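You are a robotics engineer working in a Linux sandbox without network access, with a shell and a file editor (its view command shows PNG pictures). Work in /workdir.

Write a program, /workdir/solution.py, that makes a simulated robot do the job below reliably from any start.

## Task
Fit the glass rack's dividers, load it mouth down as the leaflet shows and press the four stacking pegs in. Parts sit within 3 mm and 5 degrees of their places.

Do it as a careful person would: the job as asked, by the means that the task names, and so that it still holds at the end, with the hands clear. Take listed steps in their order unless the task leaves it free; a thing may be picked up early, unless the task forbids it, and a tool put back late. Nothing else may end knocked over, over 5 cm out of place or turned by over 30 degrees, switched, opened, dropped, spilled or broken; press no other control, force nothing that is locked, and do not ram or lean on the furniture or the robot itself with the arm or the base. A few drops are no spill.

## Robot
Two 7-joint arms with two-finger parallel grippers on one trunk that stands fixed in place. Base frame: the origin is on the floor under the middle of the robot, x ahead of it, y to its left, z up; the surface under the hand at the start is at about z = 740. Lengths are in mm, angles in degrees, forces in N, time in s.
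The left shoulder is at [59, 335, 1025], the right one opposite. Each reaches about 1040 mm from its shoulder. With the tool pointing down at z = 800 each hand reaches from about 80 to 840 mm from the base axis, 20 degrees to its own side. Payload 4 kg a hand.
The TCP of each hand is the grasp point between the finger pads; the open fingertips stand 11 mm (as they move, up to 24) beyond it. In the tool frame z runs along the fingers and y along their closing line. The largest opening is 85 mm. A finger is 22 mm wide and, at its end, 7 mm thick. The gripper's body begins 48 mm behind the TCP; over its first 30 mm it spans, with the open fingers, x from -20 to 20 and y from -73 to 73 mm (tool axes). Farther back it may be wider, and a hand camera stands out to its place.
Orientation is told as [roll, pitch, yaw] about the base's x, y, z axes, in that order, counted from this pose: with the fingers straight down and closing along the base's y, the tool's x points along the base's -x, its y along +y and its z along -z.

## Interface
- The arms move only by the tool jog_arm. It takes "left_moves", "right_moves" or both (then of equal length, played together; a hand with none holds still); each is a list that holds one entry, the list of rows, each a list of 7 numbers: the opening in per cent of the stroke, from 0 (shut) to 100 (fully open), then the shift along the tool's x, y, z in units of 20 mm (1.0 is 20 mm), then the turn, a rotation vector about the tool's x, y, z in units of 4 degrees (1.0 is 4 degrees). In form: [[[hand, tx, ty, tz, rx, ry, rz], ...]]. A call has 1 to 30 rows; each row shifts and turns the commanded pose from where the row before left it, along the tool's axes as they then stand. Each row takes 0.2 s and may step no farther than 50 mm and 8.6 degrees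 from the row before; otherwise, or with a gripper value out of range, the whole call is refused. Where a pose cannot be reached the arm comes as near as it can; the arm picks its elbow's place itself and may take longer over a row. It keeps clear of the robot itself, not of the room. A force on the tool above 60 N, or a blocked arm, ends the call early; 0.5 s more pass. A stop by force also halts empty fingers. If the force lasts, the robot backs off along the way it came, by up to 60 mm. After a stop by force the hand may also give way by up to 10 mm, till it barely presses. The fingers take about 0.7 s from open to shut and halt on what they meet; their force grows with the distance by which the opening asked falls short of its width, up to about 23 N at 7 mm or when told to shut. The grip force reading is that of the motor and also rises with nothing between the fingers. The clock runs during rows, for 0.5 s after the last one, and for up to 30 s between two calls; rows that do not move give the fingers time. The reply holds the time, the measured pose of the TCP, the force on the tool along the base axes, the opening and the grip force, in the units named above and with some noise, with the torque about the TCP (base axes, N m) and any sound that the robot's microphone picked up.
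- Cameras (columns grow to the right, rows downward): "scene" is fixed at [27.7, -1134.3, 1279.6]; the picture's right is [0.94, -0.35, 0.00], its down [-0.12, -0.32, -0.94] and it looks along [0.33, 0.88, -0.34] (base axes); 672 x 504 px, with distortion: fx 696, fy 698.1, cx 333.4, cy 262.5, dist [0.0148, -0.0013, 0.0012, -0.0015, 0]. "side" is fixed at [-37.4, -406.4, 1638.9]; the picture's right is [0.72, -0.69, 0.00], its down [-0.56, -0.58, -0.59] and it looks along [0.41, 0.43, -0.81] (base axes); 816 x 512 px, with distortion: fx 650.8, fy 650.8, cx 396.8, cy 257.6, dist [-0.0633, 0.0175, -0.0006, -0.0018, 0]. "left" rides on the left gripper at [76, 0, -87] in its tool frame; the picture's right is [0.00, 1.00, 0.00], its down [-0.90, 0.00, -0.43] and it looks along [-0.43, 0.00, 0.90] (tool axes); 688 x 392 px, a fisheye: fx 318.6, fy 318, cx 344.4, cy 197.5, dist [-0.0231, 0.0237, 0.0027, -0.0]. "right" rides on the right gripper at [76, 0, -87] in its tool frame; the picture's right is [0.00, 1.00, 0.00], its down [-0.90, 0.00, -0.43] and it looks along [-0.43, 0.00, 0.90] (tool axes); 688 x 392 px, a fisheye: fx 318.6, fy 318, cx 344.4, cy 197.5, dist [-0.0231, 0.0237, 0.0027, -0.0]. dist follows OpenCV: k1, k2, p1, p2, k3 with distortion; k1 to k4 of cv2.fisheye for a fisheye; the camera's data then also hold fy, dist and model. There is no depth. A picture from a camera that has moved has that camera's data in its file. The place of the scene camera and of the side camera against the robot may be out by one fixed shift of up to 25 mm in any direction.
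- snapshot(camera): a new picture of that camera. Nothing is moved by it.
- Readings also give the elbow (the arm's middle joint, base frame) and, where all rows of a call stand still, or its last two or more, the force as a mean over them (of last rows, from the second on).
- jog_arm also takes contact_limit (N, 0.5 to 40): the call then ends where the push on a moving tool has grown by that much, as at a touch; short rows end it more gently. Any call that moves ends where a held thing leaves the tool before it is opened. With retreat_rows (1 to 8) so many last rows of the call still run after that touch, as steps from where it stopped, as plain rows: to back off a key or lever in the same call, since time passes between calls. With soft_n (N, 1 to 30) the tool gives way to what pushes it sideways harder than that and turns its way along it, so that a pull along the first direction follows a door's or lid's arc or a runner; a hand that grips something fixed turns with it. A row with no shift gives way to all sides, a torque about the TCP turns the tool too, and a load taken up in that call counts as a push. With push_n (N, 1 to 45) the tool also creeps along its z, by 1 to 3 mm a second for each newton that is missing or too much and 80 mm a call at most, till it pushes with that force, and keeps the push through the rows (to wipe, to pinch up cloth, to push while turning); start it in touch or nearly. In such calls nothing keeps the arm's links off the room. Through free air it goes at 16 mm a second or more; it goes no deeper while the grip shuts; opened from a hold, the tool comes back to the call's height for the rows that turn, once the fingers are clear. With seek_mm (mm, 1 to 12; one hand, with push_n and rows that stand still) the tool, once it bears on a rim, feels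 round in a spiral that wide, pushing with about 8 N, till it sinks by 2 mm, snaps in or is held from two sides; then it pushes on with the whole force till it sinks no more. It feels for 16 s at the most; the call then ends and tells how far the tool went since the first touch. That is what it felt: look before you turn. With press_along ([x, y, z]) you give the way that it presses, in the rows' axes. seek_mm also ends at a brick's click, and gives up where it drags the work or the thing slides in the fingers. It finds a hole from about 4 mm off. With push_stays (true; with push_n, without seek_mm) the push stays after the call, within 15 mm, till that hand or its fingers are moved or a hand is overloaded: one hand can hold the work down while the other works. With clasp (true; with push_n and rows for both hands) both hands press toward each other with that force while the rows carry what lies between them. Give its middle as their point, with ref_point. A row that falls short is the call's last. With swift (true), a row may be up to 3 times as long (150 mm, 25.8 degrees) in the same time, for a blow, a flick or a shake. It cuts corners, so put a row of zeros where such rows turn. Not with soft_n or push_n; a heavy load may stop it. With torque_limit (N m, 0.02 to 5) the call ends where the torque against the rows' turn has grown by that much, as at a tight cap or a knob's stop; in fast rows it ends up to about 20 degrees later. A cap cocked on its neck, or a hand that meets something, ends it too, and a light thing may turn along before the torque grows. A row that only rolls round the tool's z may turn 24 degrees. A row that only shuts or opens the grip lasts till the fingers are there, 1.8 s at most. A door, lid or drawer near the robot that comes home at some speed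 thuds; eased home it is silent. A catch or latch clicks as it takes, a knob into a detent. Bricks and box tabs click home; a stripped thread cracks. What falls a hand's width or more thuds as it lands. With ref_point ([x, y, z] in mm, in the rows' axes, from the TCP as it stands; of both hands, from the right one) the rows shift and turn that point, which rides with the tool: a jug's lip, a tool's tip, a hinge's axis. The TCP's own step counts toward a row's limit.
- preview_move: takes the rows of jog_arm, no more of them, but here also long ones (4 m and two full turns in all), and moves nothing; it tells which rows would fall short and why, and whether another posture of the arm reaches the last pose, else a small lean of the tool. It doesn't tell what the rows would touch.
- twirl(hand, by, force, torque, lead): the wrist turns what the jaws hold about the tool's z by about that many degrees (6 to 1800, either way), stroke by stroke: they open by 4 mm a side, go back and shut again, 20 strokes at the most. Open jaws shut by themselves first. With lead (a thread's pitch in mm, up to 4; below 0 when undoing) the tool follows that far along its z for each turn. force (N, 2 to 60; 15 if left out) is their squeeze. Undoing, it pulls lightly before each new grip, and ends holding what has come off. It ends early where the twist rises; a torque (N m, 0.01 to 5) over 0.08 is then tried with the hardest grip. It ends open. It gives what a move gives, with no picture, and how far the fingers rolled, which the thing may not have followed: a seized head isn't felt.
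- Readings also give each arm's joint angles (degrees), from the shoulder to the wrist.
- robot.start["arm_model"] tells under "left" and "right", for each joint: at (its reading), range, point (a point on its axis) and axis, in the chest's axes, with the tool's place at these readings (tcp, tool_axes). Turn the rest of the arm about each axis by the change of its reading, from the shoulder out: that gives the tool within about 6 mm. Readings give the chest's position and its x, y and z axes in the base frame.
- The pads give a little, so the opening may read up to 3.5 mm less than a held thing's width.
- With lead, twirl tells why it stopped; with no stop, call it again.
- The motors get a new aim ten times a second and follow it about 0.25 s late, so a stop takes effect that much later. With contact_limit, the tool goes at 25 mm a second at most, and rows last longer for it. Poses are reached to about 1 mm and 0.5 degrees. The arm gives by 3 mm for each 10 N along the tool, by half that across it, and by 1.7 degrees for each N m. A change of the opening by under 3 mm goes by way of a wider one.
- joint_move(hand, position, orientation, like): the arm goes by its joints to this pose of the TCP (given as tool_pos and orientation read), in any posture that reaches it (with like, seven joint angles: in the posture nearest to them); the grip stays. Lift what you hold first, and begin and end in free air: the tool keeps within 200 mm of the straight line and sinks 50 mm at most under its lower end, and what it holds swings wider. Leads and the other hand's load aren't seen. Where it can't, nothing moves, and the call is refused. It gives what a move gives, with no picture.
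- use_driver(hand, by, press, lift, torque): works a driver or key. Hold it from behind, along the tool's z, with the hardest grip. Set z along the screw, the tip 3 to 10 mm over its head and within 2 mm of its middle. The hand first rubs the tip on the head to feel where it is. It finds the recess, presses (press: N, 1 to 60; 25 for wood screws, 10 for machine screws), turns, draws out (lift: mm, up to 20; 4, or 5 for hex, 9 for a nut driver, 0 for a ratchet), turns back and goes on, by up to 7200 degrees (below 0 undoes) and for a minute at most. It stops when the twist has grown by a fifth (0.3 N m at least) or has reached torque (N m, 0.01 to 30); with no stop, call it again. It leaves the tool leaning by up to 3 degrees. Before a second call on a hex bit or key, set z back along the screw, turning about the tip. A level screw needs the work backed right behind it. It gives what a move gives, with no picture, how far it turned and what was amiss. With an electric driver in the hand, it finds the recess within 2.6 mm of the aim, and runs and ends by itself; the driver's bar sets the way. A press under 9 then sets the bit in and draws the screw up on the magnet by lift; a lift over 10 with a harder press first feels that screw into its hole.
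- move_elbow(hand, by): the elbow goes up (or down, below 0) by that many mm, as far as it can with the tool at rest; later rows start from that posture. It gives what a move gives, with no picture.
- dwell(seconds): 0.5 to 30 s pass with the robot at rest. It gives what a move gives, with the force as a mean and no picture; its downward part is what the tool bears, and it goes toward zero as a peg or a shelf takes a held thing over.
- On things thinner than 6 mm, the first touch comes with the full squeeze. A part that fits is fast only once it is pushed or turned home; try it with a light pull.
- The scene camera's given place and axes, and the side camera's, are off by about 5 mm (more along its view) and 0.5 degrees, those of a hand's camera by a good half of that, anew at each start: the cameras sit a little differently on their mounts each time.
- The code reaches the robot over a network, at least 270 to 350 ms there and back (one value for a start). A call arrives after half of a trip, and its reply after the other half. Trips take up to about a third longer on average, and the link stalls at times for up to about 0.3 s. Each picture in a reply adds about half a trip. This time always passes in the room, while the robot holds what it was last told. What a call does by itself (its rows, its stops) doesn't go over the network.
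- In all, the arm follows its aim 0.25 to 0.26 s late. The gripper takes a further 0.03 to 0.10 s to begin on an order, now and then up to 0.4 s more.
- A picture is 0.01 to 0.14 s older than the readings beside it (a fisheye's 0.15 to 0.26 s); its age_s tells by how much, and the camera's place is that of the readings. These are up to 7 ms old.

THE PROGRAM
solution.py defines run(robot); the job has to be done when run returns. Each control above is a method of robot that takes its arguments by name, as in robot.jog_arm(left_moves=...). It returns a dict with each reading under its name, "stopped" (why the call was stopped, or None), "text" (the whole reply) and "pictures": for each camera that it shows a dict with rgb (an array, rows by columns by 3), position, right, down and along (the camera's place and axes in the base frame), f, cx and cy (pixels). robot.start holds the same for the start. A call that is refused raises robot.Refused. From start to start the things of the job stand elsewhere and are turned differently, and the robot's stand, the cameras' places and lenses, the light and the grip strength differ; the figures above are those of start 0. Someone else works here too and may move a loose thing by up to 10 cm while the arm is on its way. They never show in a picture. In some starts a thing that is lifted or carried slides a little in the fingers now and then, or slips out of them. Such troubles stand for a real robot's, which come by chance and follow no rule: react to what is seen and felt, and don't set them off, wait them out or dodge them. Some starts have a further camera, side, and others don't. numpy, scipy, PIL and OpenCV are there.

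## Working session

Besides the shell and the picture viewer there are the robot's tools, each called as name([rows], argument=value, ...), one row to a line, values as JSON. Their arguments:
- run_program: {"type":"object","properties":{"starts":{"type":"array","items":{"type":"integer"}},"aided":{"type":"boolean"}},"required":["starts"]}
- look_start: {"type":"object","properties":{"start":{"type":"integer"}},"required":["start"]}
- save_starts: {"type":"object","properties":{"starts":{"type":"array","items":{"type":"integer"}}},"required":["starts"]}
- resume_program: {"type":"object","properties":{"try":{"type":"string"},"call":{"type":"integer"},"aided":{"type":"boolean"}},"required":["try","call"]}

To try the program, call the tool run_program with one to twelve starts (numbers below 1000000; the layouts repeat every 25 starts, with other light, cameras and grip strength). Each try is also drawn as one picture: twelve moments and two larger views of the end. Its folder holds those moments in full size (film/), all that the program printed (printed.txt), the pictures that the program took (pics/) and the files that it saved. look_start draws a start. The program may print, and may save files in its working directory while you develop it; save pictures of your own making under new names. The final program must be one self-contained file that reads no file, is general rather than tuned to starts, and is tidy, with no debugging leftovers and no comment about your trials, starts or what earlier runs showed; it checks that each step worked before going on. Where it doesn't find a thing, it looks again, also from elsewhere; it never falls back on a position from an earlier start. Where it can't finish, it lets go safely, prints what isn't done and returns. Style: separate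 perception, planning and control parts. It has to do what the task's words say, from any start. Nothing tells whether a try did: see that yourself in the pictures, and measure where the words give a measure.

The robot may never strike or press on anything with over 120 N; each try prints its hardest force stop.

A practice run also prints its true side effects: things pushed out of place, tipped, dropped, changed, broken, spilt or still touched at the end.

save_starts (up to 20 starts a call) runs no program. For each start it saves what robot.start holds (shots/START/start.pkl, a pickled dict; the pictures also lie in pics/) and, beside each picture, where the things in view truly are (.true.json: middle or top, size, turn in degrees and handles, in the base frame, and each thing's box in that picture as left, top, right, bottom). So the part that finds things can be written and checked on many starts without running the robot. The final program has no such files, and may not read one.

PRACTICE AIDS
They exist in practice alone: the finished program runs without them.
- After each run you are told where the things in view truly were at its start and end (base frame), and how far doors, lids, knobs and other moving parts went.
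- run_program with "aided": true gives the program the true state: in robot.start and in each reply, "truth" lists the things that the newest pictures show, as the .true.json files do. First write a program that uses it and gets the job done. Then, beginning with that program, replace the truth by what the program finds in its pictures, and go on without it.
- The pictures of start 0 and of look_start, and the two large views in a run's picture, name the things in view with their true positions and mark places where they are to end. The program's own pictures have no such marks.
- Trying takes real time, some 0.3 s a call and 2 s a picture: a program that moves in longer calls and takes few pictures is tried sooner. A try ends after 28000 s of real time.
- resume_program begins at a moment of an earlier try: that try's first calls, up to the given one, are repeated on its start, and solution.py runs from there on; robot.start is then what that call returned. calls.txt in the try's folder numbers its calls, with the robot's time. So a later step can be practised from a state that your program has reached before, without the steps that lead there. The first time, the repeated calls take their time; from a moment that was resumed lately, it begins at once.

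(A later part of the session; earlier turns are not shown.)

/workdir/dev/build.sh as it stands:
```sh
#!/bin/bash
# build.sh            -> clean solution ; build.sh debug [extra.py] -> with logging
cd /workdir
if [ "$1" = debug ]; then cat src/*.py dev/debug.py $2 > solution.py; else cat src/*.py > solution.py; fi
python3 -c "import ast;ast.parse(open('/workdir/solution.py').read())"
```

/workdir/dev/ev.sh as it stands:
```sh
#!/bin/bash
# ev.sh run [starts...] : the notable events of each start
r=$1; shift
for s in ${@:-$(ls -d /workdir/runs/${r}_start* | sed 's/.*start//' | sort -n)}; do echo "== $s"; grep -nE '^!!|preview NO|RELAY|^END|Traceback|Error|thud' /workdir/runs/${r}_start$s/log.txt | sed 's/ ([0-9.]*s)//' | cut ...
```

```bash
cd /workdir && sed -n 260,620p src/70_job.py
```

```text
        if parts and parts[0].tilt > 20:
            self.shove(parts[0])
        scene.loose = [part for part in scene.loose if part not in parts]
        raise Setback(f"no {NAMES[kind]} was found where a hand can take it")

    def close_on(self, arm, kind, tool, grip):
        """Goes the last of the way to a part and shuts the fingers; tells whether they hold it as was planned."""
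        arm.settle(backed(tool, LOW_HOVER), within=0.8)
        if arm.feel_to(tool, 4.0, 2.5) > 4.0:
            raise Setback(f"the fingers met something on their way to the {NAMES[kind]}")
        arm.settle(tool, within=0.8, tries=1)
        arm.grip(0)
        width = grip_width(kind, grip.inverse())
        return -5 < arm.opening - width < 7 if width > 30 else -2.4 < arm.opening - width < 1.3

    def take_up(self, arm, kind, pose, awkward):
        in_hand = arm.pose.inverse() @ pose
        self.load = Load(arm, kind, in_hand.shifted(-Part(kind, in_hand).middle[1] * EY), awkward)

    def fetch(self, kind, targets):
        """Picks up a part of this kind, looking twice on the way down whether it is still there."""
        scene = self.scene
        for arm in self.arms.values():
            if arm.twisted:
                self.park(arm)
        plan, awkward = self.choose_fetch(kind, targets)
        arm, part = self.arms[plan.side], plan.part
        arm.asked = plan.opening
        self.travel(arm, backed(plan.tool, HIGH_HOVER))
        self.last_seen, planned = part, plan.tool
        views = [arm.look()]
        scene.recheck(views, part.middle, 110.0)
        if (part not in scene.loose or np.linalg.norm(plan.tool.p - planned.p) > 12
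                or self.planner.pick_room(part, plan.tool, plan.opening) < 0.3):
            raise Setback(f"the {NAMES[kind]} or its neighbours are not where they were")
        self.go(arm, backed(plan.tool, LOW_HOVER), step=25.0)
        views.append(arm.look())
        if scene.refit(views[1:], part).fit < FAINT_FIT:
            self.go(arm, backed(plan.tool, HIGH_HOVER))
            scene.recheck([arm.look()], part.middle, 110.0)
            raise Setback(f"the {NAMES[kind]} is no longer under the hand")
        part.pose = scene.refit(views, part).pose
        held = self.close_on(arm, kind, plan.tool, plan.grip)
        if held or arm.opening < 0.3 * grip_width(kind, plan.grip.inverse()):
            scene.loose.remove(part)
            scene.mirages += [] if held or part.fit > SURE_FIT else [(kind, part.middle)]
        if not held:
            raise Setback(f"the fingers did not close on the {NAMES[kind]}")
        self.take_up(arm, kind, skewed(part, plan.skew), awkward)

    # ---- Gripping anew

    def hand_over(self):
        """Passes the load to the other hand, which takes it by its upper end."""
        load, giver, taker = self.load, self.load.arm, self.load.arm.other
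        self.park(taker, untwist=True)
        for pose, grip in self.planner.handovers(giver.side, load.kind, load.in_hand, self.hands):
            taker.asked = grip_width(load.kind, grip.inverse()) + FINGER_PLAY
            if self.reach(giver, load.tool_for(pose)) and self.reach(taker, backed(pose @ grip, HANDOVER_GAP)):
                break
        else:
            raise Setback(f"the {NAMES[load.kind]} cannot be passed to the other hand")
        try:
            for gap in (HIGH_HOVER, LOW_HOVER):
                self.sight(rack_too=False)
                self.go(taker, backed(load.part.pose @ grip, gap), step=20.0)
            self.sight(rack_too=False)
            if not self.close_on(taker, load.kind, load.part.pose @ grip, grip):
                raise Setback(f"the fingers did not close on the {NAMES[load.kind]}")
        except Setback:
            taker.draw_back(HANDOVER_GAP)
            raise
        self.take_up(taker, load.kind, load.part.pose, False)
        giver.draw_back(HANDOVER_GAP)
        self.park(giver)

    def put_down(self, targets):
        """Sets the load on a free spot, from which it can be picked up in a better way."""
        load, arm = self.load, self.load.arm
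        self.park(arm.other)
        poses = (pose for poses in self.planner.stopovers(load.part, targets, self.hands)
                 for _, _, pose in self.planner.seats(arm.side, load.kind, load.in_hand, poses, arm.pose))
        for pose in poses:
            above = raised(load.tool_for(pose), 40)
            if arm.can_pass([*(self.way(arm, above) or [above]), load.tool_for(pose)]) and self.reach(arm, above):
                break
        else:
            self.park(arm, untwist=True)
            raise Setback(f"there is no spot to put the {NAMES[load.kind]} down on")
        self.sight(rack_too=False)
        tool = load.tool_for(pose)
        self.go(arm, raised(tool, 15), step=10.0)
        left = arm.feel_to(raised(tool, -5), 2.5, 9.0)
        self.check_hold()
        if left > 12:
            self.go(arm, raised(tool, 40))
            raise Setback(f"the {NAMES[load.kind]} met something on its way down")
        self.scene.loose.append(Part(load.kind, pose, 1.0))
        self.let_go()

    # ---- Putting in

    def sight(self, rack_too=True):
        """Measures the rack and the held part with both cameras; gives how far the part had slid."""
        load, scene = self.load, self.scene
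        views = [load.arm.look(), load.arm.other.look()]
        if rack_too and not scene.follow_rack(views, [load.part]):
            self.park(load.arm)
            scene.follow_rack([self.look_at(scene.rack.p, 380.0, load.arm.other), load.arm.look()], [load.part])
            raise Setback("the rack is not to be seen where it was")
        held = fit_held(views, load.kind, load.arm.pose, load.in_hand, scene.obstacles())
        slid = np.linalg.norm(held.surface() - Part(load.kind, load.in_hand).surface(), axis=1).max()
        if held.fit < FAINT_FIT:
            return 0.0
        load.in_hand = held.pose
        return slid

    def bring(self, places):
        """Carries the load over one of the places; gives that place and the part's seat in the rack's frame."""
        load, scene, arm = self.load, self.scene, self.load.arm
        rise, parked = entry_height(load.kind), False
        for _ in range(5):
            targets = [scene.rack @ place.pose for place in places]
            for _, index, seat in self.planner.seats(arm.side, load.kind, load.in_hand, targets, arm.pose):
                arrival = raised(load.tool_for(seat), rise)
                if arm.can_pass([*(self.way(arm, arrival) or [arrival]), load.tool_for(seat)]):
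                    break
            else:
                if not parked:
                    parked = True
                    self.park(arm, untwist=True)
                    self.park(arm.other)
                    continue
                load.awkward = True
                raise Setback(f"the {NAMES[load.kind]} cannot be put in as it is held")
            self.post_lookout(arm.other, Part(load.kind, raised(seat, rise)), [arm.pose, arrival])
            if not self.reach(arm, arrival):
                self.travel(arm, arrival)
                self.post_lookout(arm.other, load.part, [arrival])
            seat = scene.rack.inverse() @ seat
            self.sight()
            if np.linalg.norm(raised(load.tool_for(scene.rack @ seat), rise).p - arrival.p) < 6:
                return places[index], seat
        raise Setback(f"the {NAMES[load.kind]} keeps shifting")

    def thread_in(self, seat):
        """Enters a divider one end first and sets that end against the wall, which leaves all the play to the other."""
        load, arm = self.load, self.load.arm
        first = -1 if seat.R[0, 0] > 0 else 1
        tools = [load.tool_for(seat @ Pose(np.array([first * shift, 0, DIVIDER_HEIGHT - depth]), turn(EY, first * tilt)))
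                 for depth, shift, tilt in ((-12, -3, 3.5), (0, -3, 3.5), (0, 3, 3.5), (10, 3, 1.5), (18, 0, 0))]
        self.go(arm, tools[0])
        arm.settle(tools[0], within=0.7, tries=2)
        return arm.move(*tools[1:], step=4.0, contact_limit=10.0)

    def lower(self, seat):
        """Lowers a divider or a glass until it stands on its seat; tells whether it got there."""
        load, arm = self.load, self.load.arm
        tool, divider = load.tool_for(seat), load.kind in DIVIDERS
        if divider:
            self.thread_in(seat)
        else:
            self.go(arm, raised(tool, DIVIDER_HEIGHT + 7))
            arm.settle(raised(tool, DIVIDER_HEIGHT + 7), within=1.0)
        self.check_hold()
        left = arm.feel_to(raised(tool, 9), 10.0 if divider else 4.0, 3.0)
        self.check_hold()
        if left > 3:
            return False
        for tries_left in range(4, -1, -1):
            if not divider:
                arm.settle(raised(tool, 6), within=0.7)
            left = arm.feel_to(raised(tool, -4), 10.0 if divider else 3.0, 6.5)
            self.check_hold()
            if divider or left > 9 or not tries_left or np.linalg.norm((load.part.pose.p - seat.p)[:2]) < 1.3:
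                return left < 9

    def press_in(self, place, seat):
        """Presses a peg home, feeling round for the hole if it meets the rim; tells whether it went in."""
        arm, tool = self.load.arm, self.load.tool_for(seat)

        def proud():
            self.check_hold()
            return arm.pose.p[2] - tool.p[2]

        self.go(arm, raised(tool, PIN + 4))
        arm.settle(raised(tool, PIN + 4))
        arm.feel_to(raised(tool, PIN - 6), 4.0, 8.0)
        sounds = arm.press(PEG_PUSH, proud() + 4)
        if "snap" not in sounds and proud() > 7:
            sounds += arm.seek(12.0, 4.0)
            sounds += arm.press(PEG_PUSH, proud() + 4)
        place.pressed = "snap" in sounds
        return place.pressed or proud() < 7

    def let_go(self):
        load, self.load = self.load, None
        load.arm.ease()
        load.arm.grip(load.arm.opening + release_gap(load.kind))
        self.last_seen = load.part
        self.go(load.arm, raised(load.arm.aim, 30), raised(load.arm.aim, HIGH_HOVER), step=20.0)

    def put_in(self, places):
        scene, arm, kind = self.scene, self.load.arm, self.load.kind
        place, seat = self.bring(places)
        if not (self.press_in(place, scene.rack @ seat) if kind == "peg" else self.lower(scene.rack @ seat)):
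            self.go(arm, raised(self.load.tool_for(scene.rack @ seat), entry_height(kind) + 25), step=10.0)
            self.sight()
            raise Setback(f"the {NAMES[kind]} met something on its way in")
        place.filled = place.pose
        self.let_go()
        self.inspect([arm.look(), arm.other.look()], [place])
        return bool(place.filled)

    # ---- Checking

    def closer_look(self, place):
        """Measures the part at a place from two more sides."""
        scene = self.scene
        part, views = Part(place.kind, scene.rack @ place.pose), []
        for arm in self.arms.values():
            self.post_lookout(arm, part, [])
            views.append(arm.look())
        with suppress(Setback):
            views.append(self.look_at(part.middle, 220.0))
        scene.follow_rack(views)
        return scene.measure(views, place)

    def push_home(self, part):
        """Presses on a peg or on a divider's higher half with the shut fingertips; tells whether it could."""
        tops = part.pose.apply([[x, 0, part.height] for x in ((-60, 60) if part.kind in DIVIDERS else (0,))])
        for side, tool in self.planner.pushes(part, tops[tops[:, 2].argmax()]):
            arm = self.arms[side]
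            self.park(arm.other)
            if arm.can_pass([raised(tool, 40), tool]):
                arm.asked = 0
                self.travel(arm, raised(tool, 40))
                self.go(arm, raised(tool, 6), step=15.0)
                arm.settle(raised(tool, 6), within=1.0)
                arm.feel_to(raised(tool, -8), 3.0, 14.0)
                arm.press(PEG_PUSH + 8, PIN)
                self.go(arm, raised(tool, HIGH_HOVER), step=20.0)
                return True
        return False

    def inspect(self, views, places):
        """Measures the parts at these places and pushes home what stands proud. What sits amiss counts as loose."""
        scene = self.scene
        scene.follow_rack(views)
        for place, part in [(place, scene.measure(views, place)) for place in places]:
            if not place.holds(part):
                part = self.closer_look(place)
            for _ in range(2):
                if not place.holds(part) and place.stands_proud(part):
                    place.pressed |= self.push_home(Part(part.kind, scene.rack @ part.pose))
                    part = self.closer_look(place)
            stuck = place.kind == "peg" and place.stands_proud(part)
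            place.filled = part.pose if place.holds(part) or stuck else None
            if not place.filled and part.fit > FAINT_FIT:
                scene.loose.append(Part(part.kind, scene.rack @ part.pose, part.fit))

    # ---- The whole job

    def recover(self):
        """Lifts the empty hands clear after a setback."""
        for arm in self.arms.values():
            if not self.carries(arm) and arm.pose.p[2] < TABLE + 130:
                if arm.asked == 0:
                    arm.grip(arm.opening + 10)
                arm.move(raised(arm.pose, min(HIGH_HOVER, TABLE + 160 - arm.pose.p[2])), step=20.0)

    def attempt(self, step, tries):
        """Repeats a step until it tells that it has worked; after more than one setback the arms start afresh."""
        reasons = []
        for _ in range(tries):
            self.planner.daring = 8.0 * len(reasons)
            try:
                if len(reasons) > 1:
                    for arm in self.arms.values():
                        self.park(arm, untwist=not self.carries(arm))
                if step():
                    return
            except Setback as setback:
                reasons.append(str(setback))
                self.recover()
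        raise Setback(reasons[-1] if reasons else "a part does not stay in its place")

    def fill_next(self):
        """Works on the first place that is still empty; tells whether one more is filled."""
        empty = [place for place in self.scene.places if not place.filled]
        if not empty:
            return True
        kind = self.load.kind if self.load else empty[0].kind
        places = [place for place in empty if place.kind == kind]
        targets = [self.scene.rack @ place.pose for place in places]
        if not self.load:
            self.fetch(kind, targets)
        if self.load.awkward and kind not in DIVIDERS and not any(taking_grips(kind, self.load.in_hand)):
            self.put_down(targets)
            return False
        if self.load.awkward:
            self.hand_over()
        return self.put_in(places)

    def final_check(self):
        middle = self.scene.rack.p + RACK_WALL * EZ
        views = [self.look_at(middle + 60 * SIDES[arm.side] * EY, 280.0, arm) for arm in self.arms.values()]
        self.inspect(views, self.scene.places)
        return True

    def do(self):
        self.attempt(self.survey, 4)
        places = self.scene.places
        for _ in range(4):
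            while not all(place.filled for place in places):
                self.attempt(self.fill_next, 12)
            self.attempt(self.final_check, 3)
            if all(place.filled for place in places):
                break

    def stand_clear(self):
        """Puts down what is still held and takes both hands away."""
        if self.load and self.load.kind not in DIVIDERS:
            with suppress(Setback):
                self.put_down([])
        if self.load:
            with suppress(Setback):
                self.load.arm.feel_to(raised(self.load.arm.pose, TABLE - self.load.part.surface()[:, 2].min()), 2.5, 999)
                self.let_go()
        self.recover()
        for arm in self.arms.values():
            with suppress(Setback):
                self.park(arm)


def run(robot):
    job = Job(robot)
    try:
        job.do()
    except Setback as setback:
        print(f"Stopped: {setback}.")
    job.stand_clear()
    for kind, count in COUNT.items():
        missing = count - sum(place.kind == kind and place.done for place in job.scene.places)
        if missing:
            print(f"Not done: {missing} of {count} of the kind '{NAMES[kind]}' not seen in place.")
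```

```bash
cd /workdir && sed -i "s/^_DROP_KINDS,_DROP_P,_ROWS,_STOP_AFTER=.*/_DROP_KINDS,_DROP_P,_ROWS,_STOP_AFTER=DIVIDERS,0.5,(2,12),4/" dev/drops.py && dev/build.sh debug dev/drops.py
```

```text
(no output)
```

run_program(starts=[38,63,12,14,15,16,17,0,1,2,3,4])

```text
start 38: the program ran to its end; ended at 376 s after 224 calls; force stops 0; side effects: none; picture: runs/021_start38/film.png
truly, at the start (base frame, mm): 
truly, at the end (base frame, mm): 
Not done: 3 of 3 of the kind 'tasting glass' not seen in place.
Not done: 3 of 3 of the kind 'green beaker' not seen in place.
Not done: 3 of 3 of the kind 'brass measure' not seen in place.
Not done: 4 of 4 of the kind 'stacking peg' not seen in place.

start 63: the program ran to its end; ended at 435 s after 249 calls; force stops 0; side effects: none; picture: runs/021_start63/film.png
truly, at the start (base frame, mm): 
truly, at the end (base frame, mm): 
Not done: 3 of 3 of the kind 'tasting glass' not seen in place.
Not done: 3 of 3 of the kind 'green beaker' not seen in place.
Not done: 3 of 3 of the kind 'brass measure' not seen in place.
Not done: 4 of 4 of the kind 'stacking peg' not seen in place.

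start 12: the program ran to its end; ended at 331 s after 191 calls; force stops 0; side effects: none; picture: runs/021_start12/film.png
truly, at the start (base frame, mm): 
truly, at the end (base frame, mm): 
Not done: 3 of 3 of the kind 'tasting glass' not seen in place.
Not done: 3 of 3 of the kind 'green beaker' not seen in place.
Not done: 3 of 3 of the kind 'brass measure' not seen in place.
Not done: 4 of 4 of the kind 'stacking peg' not seen in place.

start 14: the program ran to its end; ended at 444 s after 235 calls; force stops 0; side effects: none; picture: runs/021_start14/film.png
truly, at the start (base frame, mm): glass rack middle [468.0, -39.0, 770.0], turned -90.0 degrees; blue divider middle [640.0, 241.0, 771.0], turned -91.0 degrees; yellow divider middle [585.0, 241.0, 771.0], turned -91.0 degrees; blue divider middle [530.0, 242.0, 771.0], turned -91.0 degrees; yellow divider middle [475.0, 243.0, 771.0], turned -91.0 degrees; brass measure middle [608.0, -266.0, 782.0], turned 89.0 degrees; brass measure middle [505.0, -430.0, 782.0], turned 89.0 degrees; brass measure middle [406.0, -346.0, 782.0], turned 89.0 degrees; green beaker middle [606.0, -349.0, 785.0], turned 89.0 degrees; green beaker middle [508.0, -264.0, 785.0], turned 89.0 degrees; green beaker middle [405.0, -429.0, 785.0], turned 89.0 degrees; tasting glass middle [408.0, -263.0, 788.0], turned 89.0 degrees; tasting glass middle [506.0, -347.0, 788.0], turned 89.0 degrees; tasting glass middle [605.0, -432.0, 788.0], turned 89.0 degrees; stacking peg middle [358.0, 184.0, 771.0], turned 149.0 degrees; stacking peg middle [504.0, 201.0, 771.0], turned -71.0 degrees
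truly, at the end (base frame, mm): glass rack middle [466.0, -43.0, 770.0], turned -90.0 degrees; blue divider middle [523.0, 437.0, 767.0], turned -180.0 degrees; yellow divider middle [584.0, 241.0, 771.0], turned -91.0 degrees; blue divider middle [500.0, -43.0, 773.0], turned -90.0 degrees; yellow divider middle [475.0, 243.0, 771.0], turned -91.0 degrees; brass measure middle [608.0, -266.0, 782.0], turned 89.0 degrees; brass measure middle [505.0, -430.0, 782.0], turned 89.0 degrees; brass measure middle [406.0, -346.0, 782.0], turned 89.0 degrees; green beaker middle [606.0, -349.0, 785.0], turned 89.0 degrees; green beaker middle [508.0, -264.0, 785.0], turned 89.0 degrees; green beaker middle [405.0, -429.0, 785.0], turned 89.0 degrees; tasting glass middle [408.0, -263.0, 788.0], turned 89.0 degrees; tasting glass middle [506.0, -347.0, 788.0], turned 89.0 degrees; tasting glass middle [605.0, -432.0, 788.0], turned 89.0 degrees; stacking peg middle [358.0, 184.0, 771.0], turned 149.0 degrees; stacking peg middle [504.0, 201.0, 771.0], turned -71.0 degrees
Stopped: the blue divider cannot be passed to the other hand.
Not done: 1 of 2 of the kind 'blue divider' not seen in place.
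Not done: 2 of 2 of the kind 'yellow divider' not seen in place.
Not done: 3 of 3 of the kind 'tasting glass' not seen in place.
Not done: 3 of 3 of the kind 'green beaker' not seen in place.
Not done: 3 of 3 of the kind 'brass measure' not seen in place.
Not done: 4 of 4 of the kind 'stacking peg' not seen in place.

start 15: the program ran to its end; ended at 332 s after 193 calls; force stops 0; side effects: none; picture: runs/021_start15/film.png
truly, at the start (base frame, mm): glass rack middle [397.0, 53.0, 770.0], turned -90.0 degrees; blue divider middle [571.0, 348.0, 771.0], turned -94.0 degrees; yellow divider middle [516.0, 352.0, 771.0], turned -94.0 degrees; blue divider middle [461.0, 356.0, 771.0], turned -94.0 degrees; yellow divider middle [407.0, 360.0, 771.0], turned -94.0 degrees; brass measure middle [509.0, -156.0, 782.0], turned 86.0 degrees; brass measure middle [397.0, -314.0, 782.0], turned 86.0 degrees; brass measure middle [303.0, -224.0, 782.0], turned 86.0 degrees; green beaker middle [503.0, -239.0, 785.0], turned 86.0 degrees; green beaker middle [409.0, -149.0, 785.0], turned 86.0 degrees; green beaker middle [297.0, -307.0, 785.0], turned 86.0 degrees; tasting glass middle [309.0, -141.0, 788.0], turned 86.0 degrees; tasting glass middle [403.0, -231.0, 788.0], turned 86.0 degrees; tasting glass middle [497.0, -322.0, 788.0], turned 86.0 degrees; stacking peg middle [216.0, 423.0, 767.0], turned 38.0 degrees; stacking peg middle [501.0, 226.0, 771.0], turned -116.0 degrees
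truly, at the end (base frame, mm): glass rack middle [397.0, 51.0, 770.0], turned -90.0 degrees; blue divider middle [364.0, 51.0, 773.0], turned -90.0 degrees; yellow divider middle [398.0, 85.0, 773.0], turned -180.0 degrees; blue divider middle [431.0, 52.0, 773.0], turned -90.0 degrees; yellow divider middle [397.0, 18.0, 773.0], turned -180.0 degrees; brass measure middle [509.0, -156.0, 782.0], turned 86.0 degrees; brass measure middle [397.0, -314.0, 782.0], turned 86.0 degrees; brass measure middle [303.0, -224.0, 782.0], turned 86.0 degrees; green beaker middle [503.0, -239.0, 785.0], turned 86.0 degrees; green beaker middle [409.0, -149.0, 785.0], turned 86.0 degrees; green beaker middle [297.0, -307.0, 785.0], turned 86.0 degrees; tasting glass middle [309.0, -141.0, 788.0], turned 86.0 degrees; tasting glass middle [403.0, -231.0, 788.0], turned 86.0 degrees; tasting glass middle [497.0, -322.0, 788.0], turned 86.0 degrees; stacking peg middle [216.0, 423.0, 767.0], turned 38.0 degrees; stacking peg middle [503.0, 226.0, 771.0], turned -116.0 degrees
Not done: 3 of 3 of the kind 'tasting glass' not seen in place.
Not done: 3 of 3 of the kind 'green beaker' not seen in place.
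Not done: 3 of 3 of the kind 'brass measure' not seen in place.
Not done: 4 of 4 of the kind 'stacking peg' not seen in place.

start 16: the program ran to its end; ended at 289 s after 174 calls; force stops 0; side effects: none; picture: runs/021_start16/film.png
truly, at the start (base frame, mm): 
truly, at the end (base frame, mm): 
Not done: 3 of 3 of the kind 'tasting glass' not seen in place.
Not done: 3 of 3 of the kind 'green beaker' not seen in place.
Not done: 3 of 3 of the kind 'brass measure' not seen in place.
Not done: 4 of 4 of the kind 'stacking peg' not seen in place.

start 17: the program ran to its end; ended at 371 s after 220 calls; force stops 0; side effects: none; picture: runs/021_start17/film.png
truly, at the start (base frame, mm): 
truly, at the end (base frame, mm): 
Not done: 3 of 3 of the kind 'tasting glass' not seen in place.
Not done: 3 of 3 of the kind 'green beaker' not seen in place.
Not done: 3 of 3 of the kind 'brass measure' not seen in place.
Not done: 4 of 4 of the kind 'stacking peg' not seen in place.

start 0: the program ran to its end; ended at 319 s after 181 calls; force stops 0; side effects: none; picture: runs/021_start0/film.png
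truly, at the start (base frame, mm): 
truly, at the end (base frame, mm): 
Not done: 3 of 3 of the kind 'tasting glass' not seen in place.
Not done: 3 of 3 of the kind 'green beaker' not seen in place.
Not done: 3 of 3 of the kind 'brass measure' not seen in place.
Not done: 4 of 4 of the kind 'stacking peg' not seen in place.

start 1: the program ran to its end; ended at 699 s after 340 calls; force stops 0; side effects: none; picture: runs/021_start1/film.png
truly, at the start (base frame, mm): glass rack middle [560.0, 0.0, 770.0], turned -90.0 degrees; blue divider middle [681.0, 310.0, 771.0], turned -91.0 degrees; yellow divider middle [626.0, 311.0, 771.0], turned -91.0 degrees; blue divider middle [571.0, 312.0, 771.0], turned -91.0 degrees; yellow divider middle [516.0, 313.0, 771.0], turned -91.0 degrees; brass measure middle [647.0, -197.0, 782.0], turned 89.0 degrees; brass measure middle [545.0, -361.0, 782.0], turned 89.0 degrees; brass measure middle [446.0, -276.0, 782.0], turned 89.0 degrees; green beaker middle [646.0, -280.0, 785.0], turned 89.0 degrees; green beaker middle [547.0, -195.0, 785.0], turned 89.0 degrees; green beaker middle [445.0, -359.0, 785.0], turned 89.0 degrees; tasting glass middle [447.0, -193.0, 788.0], turned 89.0 degrees; tasting glass middle [546.0, -278.0, 788.0], turned 89.0 degrees; tasting glass middle [645.0, -363.0, 788.0], turned 89.0 degrees; stacking peg middle [796.0, 342.0, 767.0], turned 168.0 degrees; stacking peg middle [510.0, 476.0, 767.0], turned -174.0 degrees
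truly, at the end (base frame, mm): glass rack middle [560.0, 0.0, 770.0], turned -90.0 degrees; blue divider middle [657.0, 282.0, 758.0], turned -92.0 degrees; yellow divider middle [625.0, 311.0, 771.0], turned -91.0 degrees; blue divider middle [527.0, 0.0, 773.0], turned -90.0 degrees; yellow divider middle [515.0, 313.0, 771.0], turned -91.0 degrees; brass measure middle [647.0, -197.0, 782.0], turned 89.0 degrees; brass measure middle [545.0, -361.0, 782.0], turned 89.0 degrees; brass measure middle [446.0, -276.0, 782.0], turned 89.0 degrees; green beaker middle [646.0, -280.0, 785.0], turned 89.0 degrees; green beaker middle [547.0, -195.0, 785.0], turned 89.0 degrees; green beaker middle [445.0, -359.0, 785.0], turned 89.0 degrees; tasting glass middle [447.0, -193.0, 788.0], turned 89.0 degrees; tasting glass middle [546.0, -278.0, 788.0], turned 89.0 degrees; tasting glass middle [645.0, -363.0, 788.0], turned 89.0 degrees; stacking peg middle [796.0, 342.0, 767.0], turned 168.0 degrees; stacking peg middle [510.0, 476.0, 767.0], turned -174.0 degrees
Stopped: the fingers did not close on the blue divider.
Not done: 1 of 2 of the kind 'blue divider' not seen in place.
Not done: 2 of 2 of the kind 'yellow divider' not seen in place.
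Not done: 3 of 3 of the kind 'tasting glass' not seen in place.
Not done: 3 of 3 of the kind 'green beaker' not seen in place.
Not done: 3 of 3 of the kind 'brass measure' not seen in place.
Not done: 4 of 4 of the kind 'stacking peg' not seen in place.

start 2: the program ran to its end; ended at 476 s after 292 calls; force stops 0; side effects: none; picture: runs/021_start2/film.png
truly, at the start (base frame, mm): 
truly, at the end (base frame, mm): 
Not done: 3 of 3 of the kind 'tasting glass' not seen in place.
Not done: 3 of 3 of the kind 'green beaker' not seen in place.
Not done: 3 of 3 of the kind 'brass measure' not seen in place.
Not done: 4 of 4 of the kind 'stacking peg' not seen in place.

start 3: the program ran to its end; ended at 381 s after 215 calls; force stops 0; side effects: none; picture: runs/021_start3/film.png
truly, at the start (base frame, mm): 
truly, at the end (base frame, mm): 
Not done: 3 of 3 of the kind 'tasting glass' not seen in place.
Not done: 3 of 3 of the kind 'green beaker' not seen in place.
Not done: 3 of 3 of the kind 'brass measure' not seen in place.
Not done: 4 of 4 of the kind 'stacking peg' not seen in place.

start 4: the program ran to its end; ended at 346 s after 201 calls; force stops 0; side effects: none; picture: runs/021_start4/film.png
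truly, at the start (base frame, mm): glass rack middle [567.0, -98.0, 770.0], turned -80.0 degrees; blue divider middle [680.0, 195.0, 771.0], turned -90.0 degrees; yellow divider middle [625.0, 195.0, 771.0], turned -90.0 degrees; blue divider middle [570.0, 195.0, 771.0], turned -90.0 degrees; yellow divider middle [515.0, 195.0, 771.0], turned -90.0 degrees; brass measure middle [655.0, -312.0, 782.0], turned 90.0 degrees; brass measure middle [555.0, -478.0, 782.0], turned 90.0 degrees; brass measure middle [455.0, -395.0, 782.0], turned 90.0 degrees; green beaker middle [655.0, -395.0, 785.0], turned 90.0 degrees; green beaker middle [555.0, -312.0, 785.0], turned 90.0 degrees; green beaker middle [455.0, -478.0, 785.0], turned 90.0 degrees; tasting glass middle [455.0, -312.0, 788.0], turned 90.0 degrees; tasting glass middle [555.0, -395.0, 788.0], turned 90.0 degrees; tasting glass middle [655.0, -478.0, 788.0], turned 90.0 degrees; stacking peg middle [762.0, 201.0, 749.0], turned 83.0 degrees; stacking peg middle [388.0, 18.0, 767.0], turned 75.0 degrees
truly, at the end (base frame, mm): glass rack middle [566.0, -100.0, 770.0], turned -80.0 degrees; blue divider middle [599.0, -94.0, 773.0], turned -80.0 degrees; yellow divider middle [562.0, -67.0, 773.0], turned -170.0 degrees; blue divider middle [534.0, -105.0, 773.0], turned -80.0 degrees; yellow divider middle [573.0, -132.0, 773.0], turned -170.0 degrees; brass measure middle [655.0, -312.0, 782.0], turned 90.0 degrees; brass measure middle [555.0, -478.0, 782.0], turned 90.0 degrees; brass measure middle [455.0, -395.0, 782.0], turned 90.0 degrees; green beaker middle [655.0, -395.0, 785.0], turned 90.0 degrees; green beaker middle [555.0, -312.0, 785.0], turned 90.0 degrees; green beaker middle [455.0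, -478.0, 785.0], turned 90.0 degrees; tasting glass middle [455.0, -312.0, 788.0], turned 90.0 degrees; tasting glass middle [555.0, -395.0, 788.0], turned 90.0 degrees; tasting glass middle [655.0, -478.0, 788.0], turned 90.0 degrees; stacking peg middle [762.0, 201.0, 749.0], turned 83.0 degrees; stacking peg middle [388.0, 18.0, 767.0], turned 75.0 degrees
Not done: 3 of 3 of the kind 'tasting glass' not seen in place.
Not done: 3 of 3 of the kind 'green beaker' not seen in place.
Not done: 3 of 3 of the kind 'brass measure' not seen in place.
Not done: 4 of 4 of the kind 'stacking peg' not seen in place.
```

```bash
cd /workdir; dev/build.sh debug; W=190 N=60 dev/ev.sh 021 | grep -vE "no route|untwist|preview" | head -230
```

```text
== 0
60:!! TUMBLED peg [273.8 490.6 767.9] ax[  6.   1. 100.] x[ 87. -49.  -5.] fit 0.67
61:!! EXAMINED [209.  250.2 767.6] t0 f0.77 | [323.  226.8 754.2] t88 f0.68 | [559.5 314.8 771.7] t0 f0.67 | [273.7 490.5 767.7] t4 f0.61
181:END 4
== 1
53:!! FORCED DROP row 9 [584.9 198.  870.1]
55:!! SETBACK in put_in : the blue divider slipped out of the fingers
61:!! FOUND blue [586.3 226.4 771. ] tilt 0 fit 0.93
108:!! FORCED DROP row 7 [637.1 275.  869.9]
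110:!! SETBACK in put_in : the blue divider slipped out of the fingers
120:!! TUMBLED blue [656.4 282.8 758. ] ax[90. -1. 44.] x[  2. 100.  -0.] fit 0.84
121:!! EXAMINED [656.4 282.8 758. ] t64 f0.84
124:RELAY PLAN left blue at [656.4 282.8 758. ] tilt 64 cost 145.1 skew 0 open 73 tool [652.4 193.9 770.2] [ -0.3 -12.4  89.1] end None None
128:!! SETBACK in fetch : the blue divider or its neighbours are not where they were
133:!! SHOVES 4 ('left', array([654.6, 168.6, 782.4]), array([655.5, 224.6, 782.4]))
139:!! SETBACK in choose_fetch : no blue divider was found where a hand can take it
153:!! TUMBLED blue [656.8 327.4 758. ] ax[89. -1. 45.] x[  2. 100.  -0.] fit 0.90
154:!! EXAMINED [656.8 327.4 758. ] t63 f0.90
156:!! SHOVES 4 ('left', array([658.7, 442.3, 782.2]), array([657.8, 386.3, 782.2]))
163:!! SETBACK in choose_fetch : no blue divider was found where a hand can take it
177:!! TUMBLED blue [656.2 282.8 758.4] ax[89. -1. 45.] x[  1. 100.  -0.] fit 0.90
178:!! EXAMINED [656.2 282.8 758.4] t63 f0.89
180:RELAY PLAN left blue at [656.2 282.8 758.4] tilt 63 cost 140.1 skew 0 open 73 tool [652.1 193.9 770.6] [ -0.4 -12.8 269.2] end None None
190:!! SETBACK in fetch : the fingers did not close on the blue divider
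198:!! SHOVES 4 ('left', array([654.5, 168.9, 782.7]), array([655.4, 224.9, 782.7]))
204:!! SETBACK in choose_fetch : no blue divider was found where a hand can take it
217:!! TUMBLED blue [656.5 327.3 758.4] ax[89. -1. 46.] x[  -2. -100.    0.] fit 0.90
218:!! EXAMINED [656.5 327.3 758.4] t63 f0.91
220:!! SHOVES 4 ('left', array([658.3, 441.8, 782.4]), array([657.5, 387.8, 782.4]))
226:!! SETBACK in choose_fetch : no blue divider was found where a hand can take it
239:!! TUMBLED blue [655.9 279.5 758. ] ax[90. -1. 45.] x[  -2. -100.    0.] fit 0.97
240:!! EXAMINED [655.9 279.5 758. ] t64 f0.97
242:RELAY PLAN left blue at [655.9 279.5 758. ] tilt 64 cost 162.5 skew 0 open 73 tool [651.9 199.6 770.1] [ -0.4 -12.4  89. ] end None None
251:!! SETBACK in fetch : the fingers did not close on the blue divider
258:RELAY PLAN left blue at [656.  279.5 758.2] tilt 64 cost 154.9 skew 0 open 73 tool [651.9 194.  771.2] [  6.6 -11.8  89.8] end None None
262:!! SETBACK in fetch : the blue divider or its neighbours are not where they were
267:!! SHOVES 4 ('left', array([652.7, 164.3, 782. ]), array([654.6, 220.3, 782. ]))
273:!! SETBACK in choose_fetch : no blue divider was found where a hand can take it
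286:!! TUMBLED blue [656.3 323.4 758. ] ax[89. -1. 45.] x[  2. 100.  -0.] fit 0.92
287:!! EXAMINED [656.3 323.4 758. ] t63 f0.92
289:!! SHOVES 4 ('left', array([658.3, 438.4, 782.2]), array([657.4, 386.4, 782.2]))
295:!! SETBACK in choose_fetch : no blue divider was found where a hand can take it
308:!! TUMBLED blue [655.6 283.3 757.9] ax[89. -1. 45.] x[  2. 100.  -0.] fit 0.93
309:!! EXAMINED [655.6 283.3 757.9] t63 f0.92
311:RELAY PLAN left blue at [655.6 283.3 757.9] tilt 63 cost 189.2 skew 0 open 69 tool [654.3 192.3 766.3] [  6.9   1.2 269. ] end None None
== 2
54:!! FORCED DROP row 8 [539.3 249.9 870.7]
56:!! SETBACK in put_in : the blue divider slipped out of the fingers
62:!! FOUND blue [540.7 258.3 771.2] tilt 1 fit 1.00
144:!! FORCED DROP row 11 [488.6 160.9 869.8]
146:!! SETBACK in put_in : the yellow divider slipped out of the fingers
157:!! TUMBLED yellow [496.9 191.  782. ] ax[ 73. -49.  47.] x[-65. -72.  25.] fit 0.94
158:!! EXAMINED [581.1 341.2 771.3] t0 f0.90 | [496.9 191.  782. ] t62 f0.94
161:RELAY PLAN left yellow at [496.8 191.  781.9] tilt 62 cost 89.8 skew 0 open 75 tool [529.7 237.  779.3] [-29.8 -13.   51.7] end None None
172:!! HANDOVERS 8 (array([-53. , -14.6,  -8.9]), array([ 38.3, -16.4,   7.6]), array([ 0. ,  0. , 52.4]))
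227:!! FORCED DROP row 9 [569.2 245.4 854.3]
229:!! SETBACK in put_in : the yellow divider slipped out of the fingers
240:!! TUMBLED yellow [584.7 264.6 766.5] ax[75. 67. -1.] x[ 67. -75.   0.] fit 0.98
241:!! EXAMINED [584.7 264.6 766.5] t91 f0.98
244:RELAY PLAN left yellow at [584.7 264.6 766.5] tilt 91 cost 78.6 skew 0 open 75 tool [621.5 223.7 780. ] [ -0.5   0.5 131.7] end None None
255:!! HANDOVERS 8 (array([-42.2,  16.5, -17.5]), array([ 43.1, -11.9, -19.5]), array([-17. ,   0. ,  52.4]))
301:END 4
== 3
145:!! FORCED DROP row 11 [506.3 251.5 861.1]
147:!! SETBACK in put_in : the yellow divider slipped out of the fingers
158:!! TUMBLED yellow [491.7 242.4 760.2] ax[-70.  70.  12.] x[71. 69. 12.] fit 0.84
159:!! EXAMINED [491.7 242.4 760.5] t83 f0.83
162:RELAY PLAN left yellow at [491.6 242.4 760.3] tilt 83 cost 73.7 skew 0 open 75 tool [530.9 278.  780.3] [  9.8  -0.3 224.3] end None None
173:!! HANDOVERS 8 (array([-56.2,   8.3,  -1.5]), array([33.8,  2.4, -6.7]), array([-17. ,   0. ,  52.4]))
222:END 4
== 4
89:!! FORCED DROP row 3 [680.  196.3 876. ]
91:!! SETBACK in put_in : the blue divider slipped out of the fingers
102:!! TUMBLED blue [679.9 194.4 771.7] ax[ -0.   0. 100.] x[  0. 100.  -0.] fit 0.93
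103:!! EXAMINED [679.9 194.4 771.6] t0 f0.93
197:END 4
== 12
108:!! LOST peg [490.8 447.2 767.4]
109:!! FOUND peg [490.6 441.6 771.6] tilt 0 fit 0.82
145:!! FORCED DROP row 2 [574.9 286.  850.5]
147:!! SETBACK in put_in : the yellow divider slipped out of the fingers
158:!! TUMBLED yellow [574.7 296.6 772.2] ax[ -1.  -0. 100.] x[  0. 100.   0.] fit 0.87
159:!! EXAMINED [574.7 296.6 772. ] t1 f0.86
161:!! LOST peg [490.6 441.6 771.6]
194:END 4
== 14
60:!! TUMBLED peg [376.3 448.8 768.1] ax[  0.  -0. 100.] x[95. 31.  0.] fit 0.85
61:!! EXAMINED [357.2 184.  771.4] t0 f0.71 | [503.8 200.6 771.6] t0 f0.79 | [611.5 268.2 771.6] t0 f0.54 | [376.7 448.7 767.6] t0 f0.54
104:!! FORCED DROP row 5 [624.1 218.6 876. ]
106:!! SETBACK in put_in : the blue divider slipped out of the fingers
117:!! TUMBLED blue [611.8 233.5 769.7] ax[-41.   3.  91.] x[  7. 100.  -0.] fit 0.90
118:!! EXAMINED 
120:!! LOST peg [611.1 267.6 771.5]
131:!! TUMBLED blue [611.8 233.5 769.6] ax[-41.   4.  91.] x[  -7. -100.    1.] fit 0.90
132:!! EXAMINED [611.8 233.5 769.6] t24 f0.90
134:!! SHOVES 4 ('left', array([620.5, 350.6, 781.4]), array([618.2, 318.7, 781.4]))
141:!! SETBACK in choose_fetch : no blue divider was found where a hand can take it
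154:!! TUMBLED blue [615.8 209.5 768.5] ax[-51.   2.  86.] x[  -4. -100.    0.] fit 0.86
155:!! EXAMINED [615.8 209.5 768.5] t31 f0.86
185:!! SETBACK in put_in : the blue divider met something on its way in
208:!! SETBACK in put_in : the blue divider met something on its way in
213:!! SETBACK in put_in : the blue divider cannot be put in as it is held
216:!! HANDOVERS 0 []
217:!! SETBACK in hand_over : the blue divider cannot be passed to the other hand
220:!! HANDOVERS 0 []
221:!! SETBACK in hand_over : the blue divider cannot be passed to the other hand
224:!! HANDOVERS 0 []
225:!! SETBACK in hand_over : the blue divider cannot be passed to the other hand
228:!! HANDOVERS 0 []
229:!! SETBACK in hand_over : the blue divider cannot be passed to the other hand
232:!! HANDOVERS 0 []
233:!! SETBACK in hand_over : the blue divider cannot be passed to the other hand
236:!! HANDOVERS 0 []
237:!! SETBACK in hand_over : the blue divider cannot be passed to the other hand
240:!! HANDOVERS 0 []
241:!! SETBACK in hand_over : the blue divider cannot be passed to the other hand
247:END 1
== 15
144:!! FORCED DROP row 3 [517.  341.7 836.6]
146:!! SETBACK in put_in : the yellow divider slipped out of the fingers
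158:!! TUMBLED yellow [517.4 351.9 771.9] ax[ -0.  -0. 100.] x[  8. 100.   0.] fit 0.92
159:!! EXAMINED [517.4 351.8 771.8] t0 f0.93
194:END 4
== 16
139:!! FORCED DROP row 3 [524.8 235.4 877.1]
141:!! SETBACK in put_in : the yellow divider slipped out of the fingers
146:!! FOUND yellow [525.6 246.6 771. ] tilt 0 fit 1.00
176:END 4
== 17
55:!! FORCED DROP row 7 [476.2 228.7 869.9]
57:!! SETBACK in put_in : the blue divider slipped out of the fingers
63:!! FOUND blue [474.1 257.  771. ] tilt 1 fit 1.00
100:!! FORCED DROP row 2 [570.2 276.4 851.3]
102:!! SETBACK in put_in : the blue divider slipped out of the fingers
107:!! FOUND blue [570.2 285.6 771. ] tilt 1 fit 1.00
149:!! FORCED DROP row 8 [428.5 189.8 870.7]
151:!! SETBACK in put_in : the yellow divider slipped out of the fingers
162:!! TUMBLED yellow [426.5 208.2 778.6] ax[ -0.   7. 100.] x[-15. -99.   7.] fit 0.92
163:!! EXAMINED [514.7 285.5 771.1] t0 f0.91 | [426.5 208.2 778.4] t4 f0.90
224:END 4
== 38
86:!! FORCED DROP row 10 [574.6 253.5 874.1]
88:!! SETBACK in put_in : the blue divider slipped out of the fingers
95:!! FOUND blue [586.7 330.7 771.1] tilt 2 fit 0.90
179:!! FORCED DROP row 4 [481.1 376.9 850.2]
181:!! SETBACK in put_in : the yellow divider slipped out of the fingers
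191:!! TUMBLED yellow [475.2 406.  771.8] ax[  0.   0. 100.] x[  2. 100.  -0.] fit 0.85
192:!! EXAMINED [475.1 406.  771.6] t0 f0.84
222:END 4
== 63
57:!! FORCED DROP row 4 [538.1 385.9 853.6]
59:!! SETBACK in put_in : the blue divider slipped out of the fingers
65:!! FOUND blue [529.9 409.  770.9] tilt 2 fit 0.97
116:!! FORCED DROP row 10 [590.  292.4 870.9]
118:!! SETBACK in put_in : the blue divider slipped out of the fingers
131:!! TUMBLED blue [588.  320.4 778.6] ax[-20.   8.  98.] x[  -6. -100.    7.] fit 0.91
132:!! EXAMINED [588.  320.4 778.6] t12 f0.91
207:!! FORCED DROP row 4 [480.5 377.  850.9]
209:!! SETBACK in put_in : the yellow divider slipped out of the fingers
214:!! FOUND yellow [472.8 407.4 771.4] tilt 2 fit 0.96
246:END 4
```

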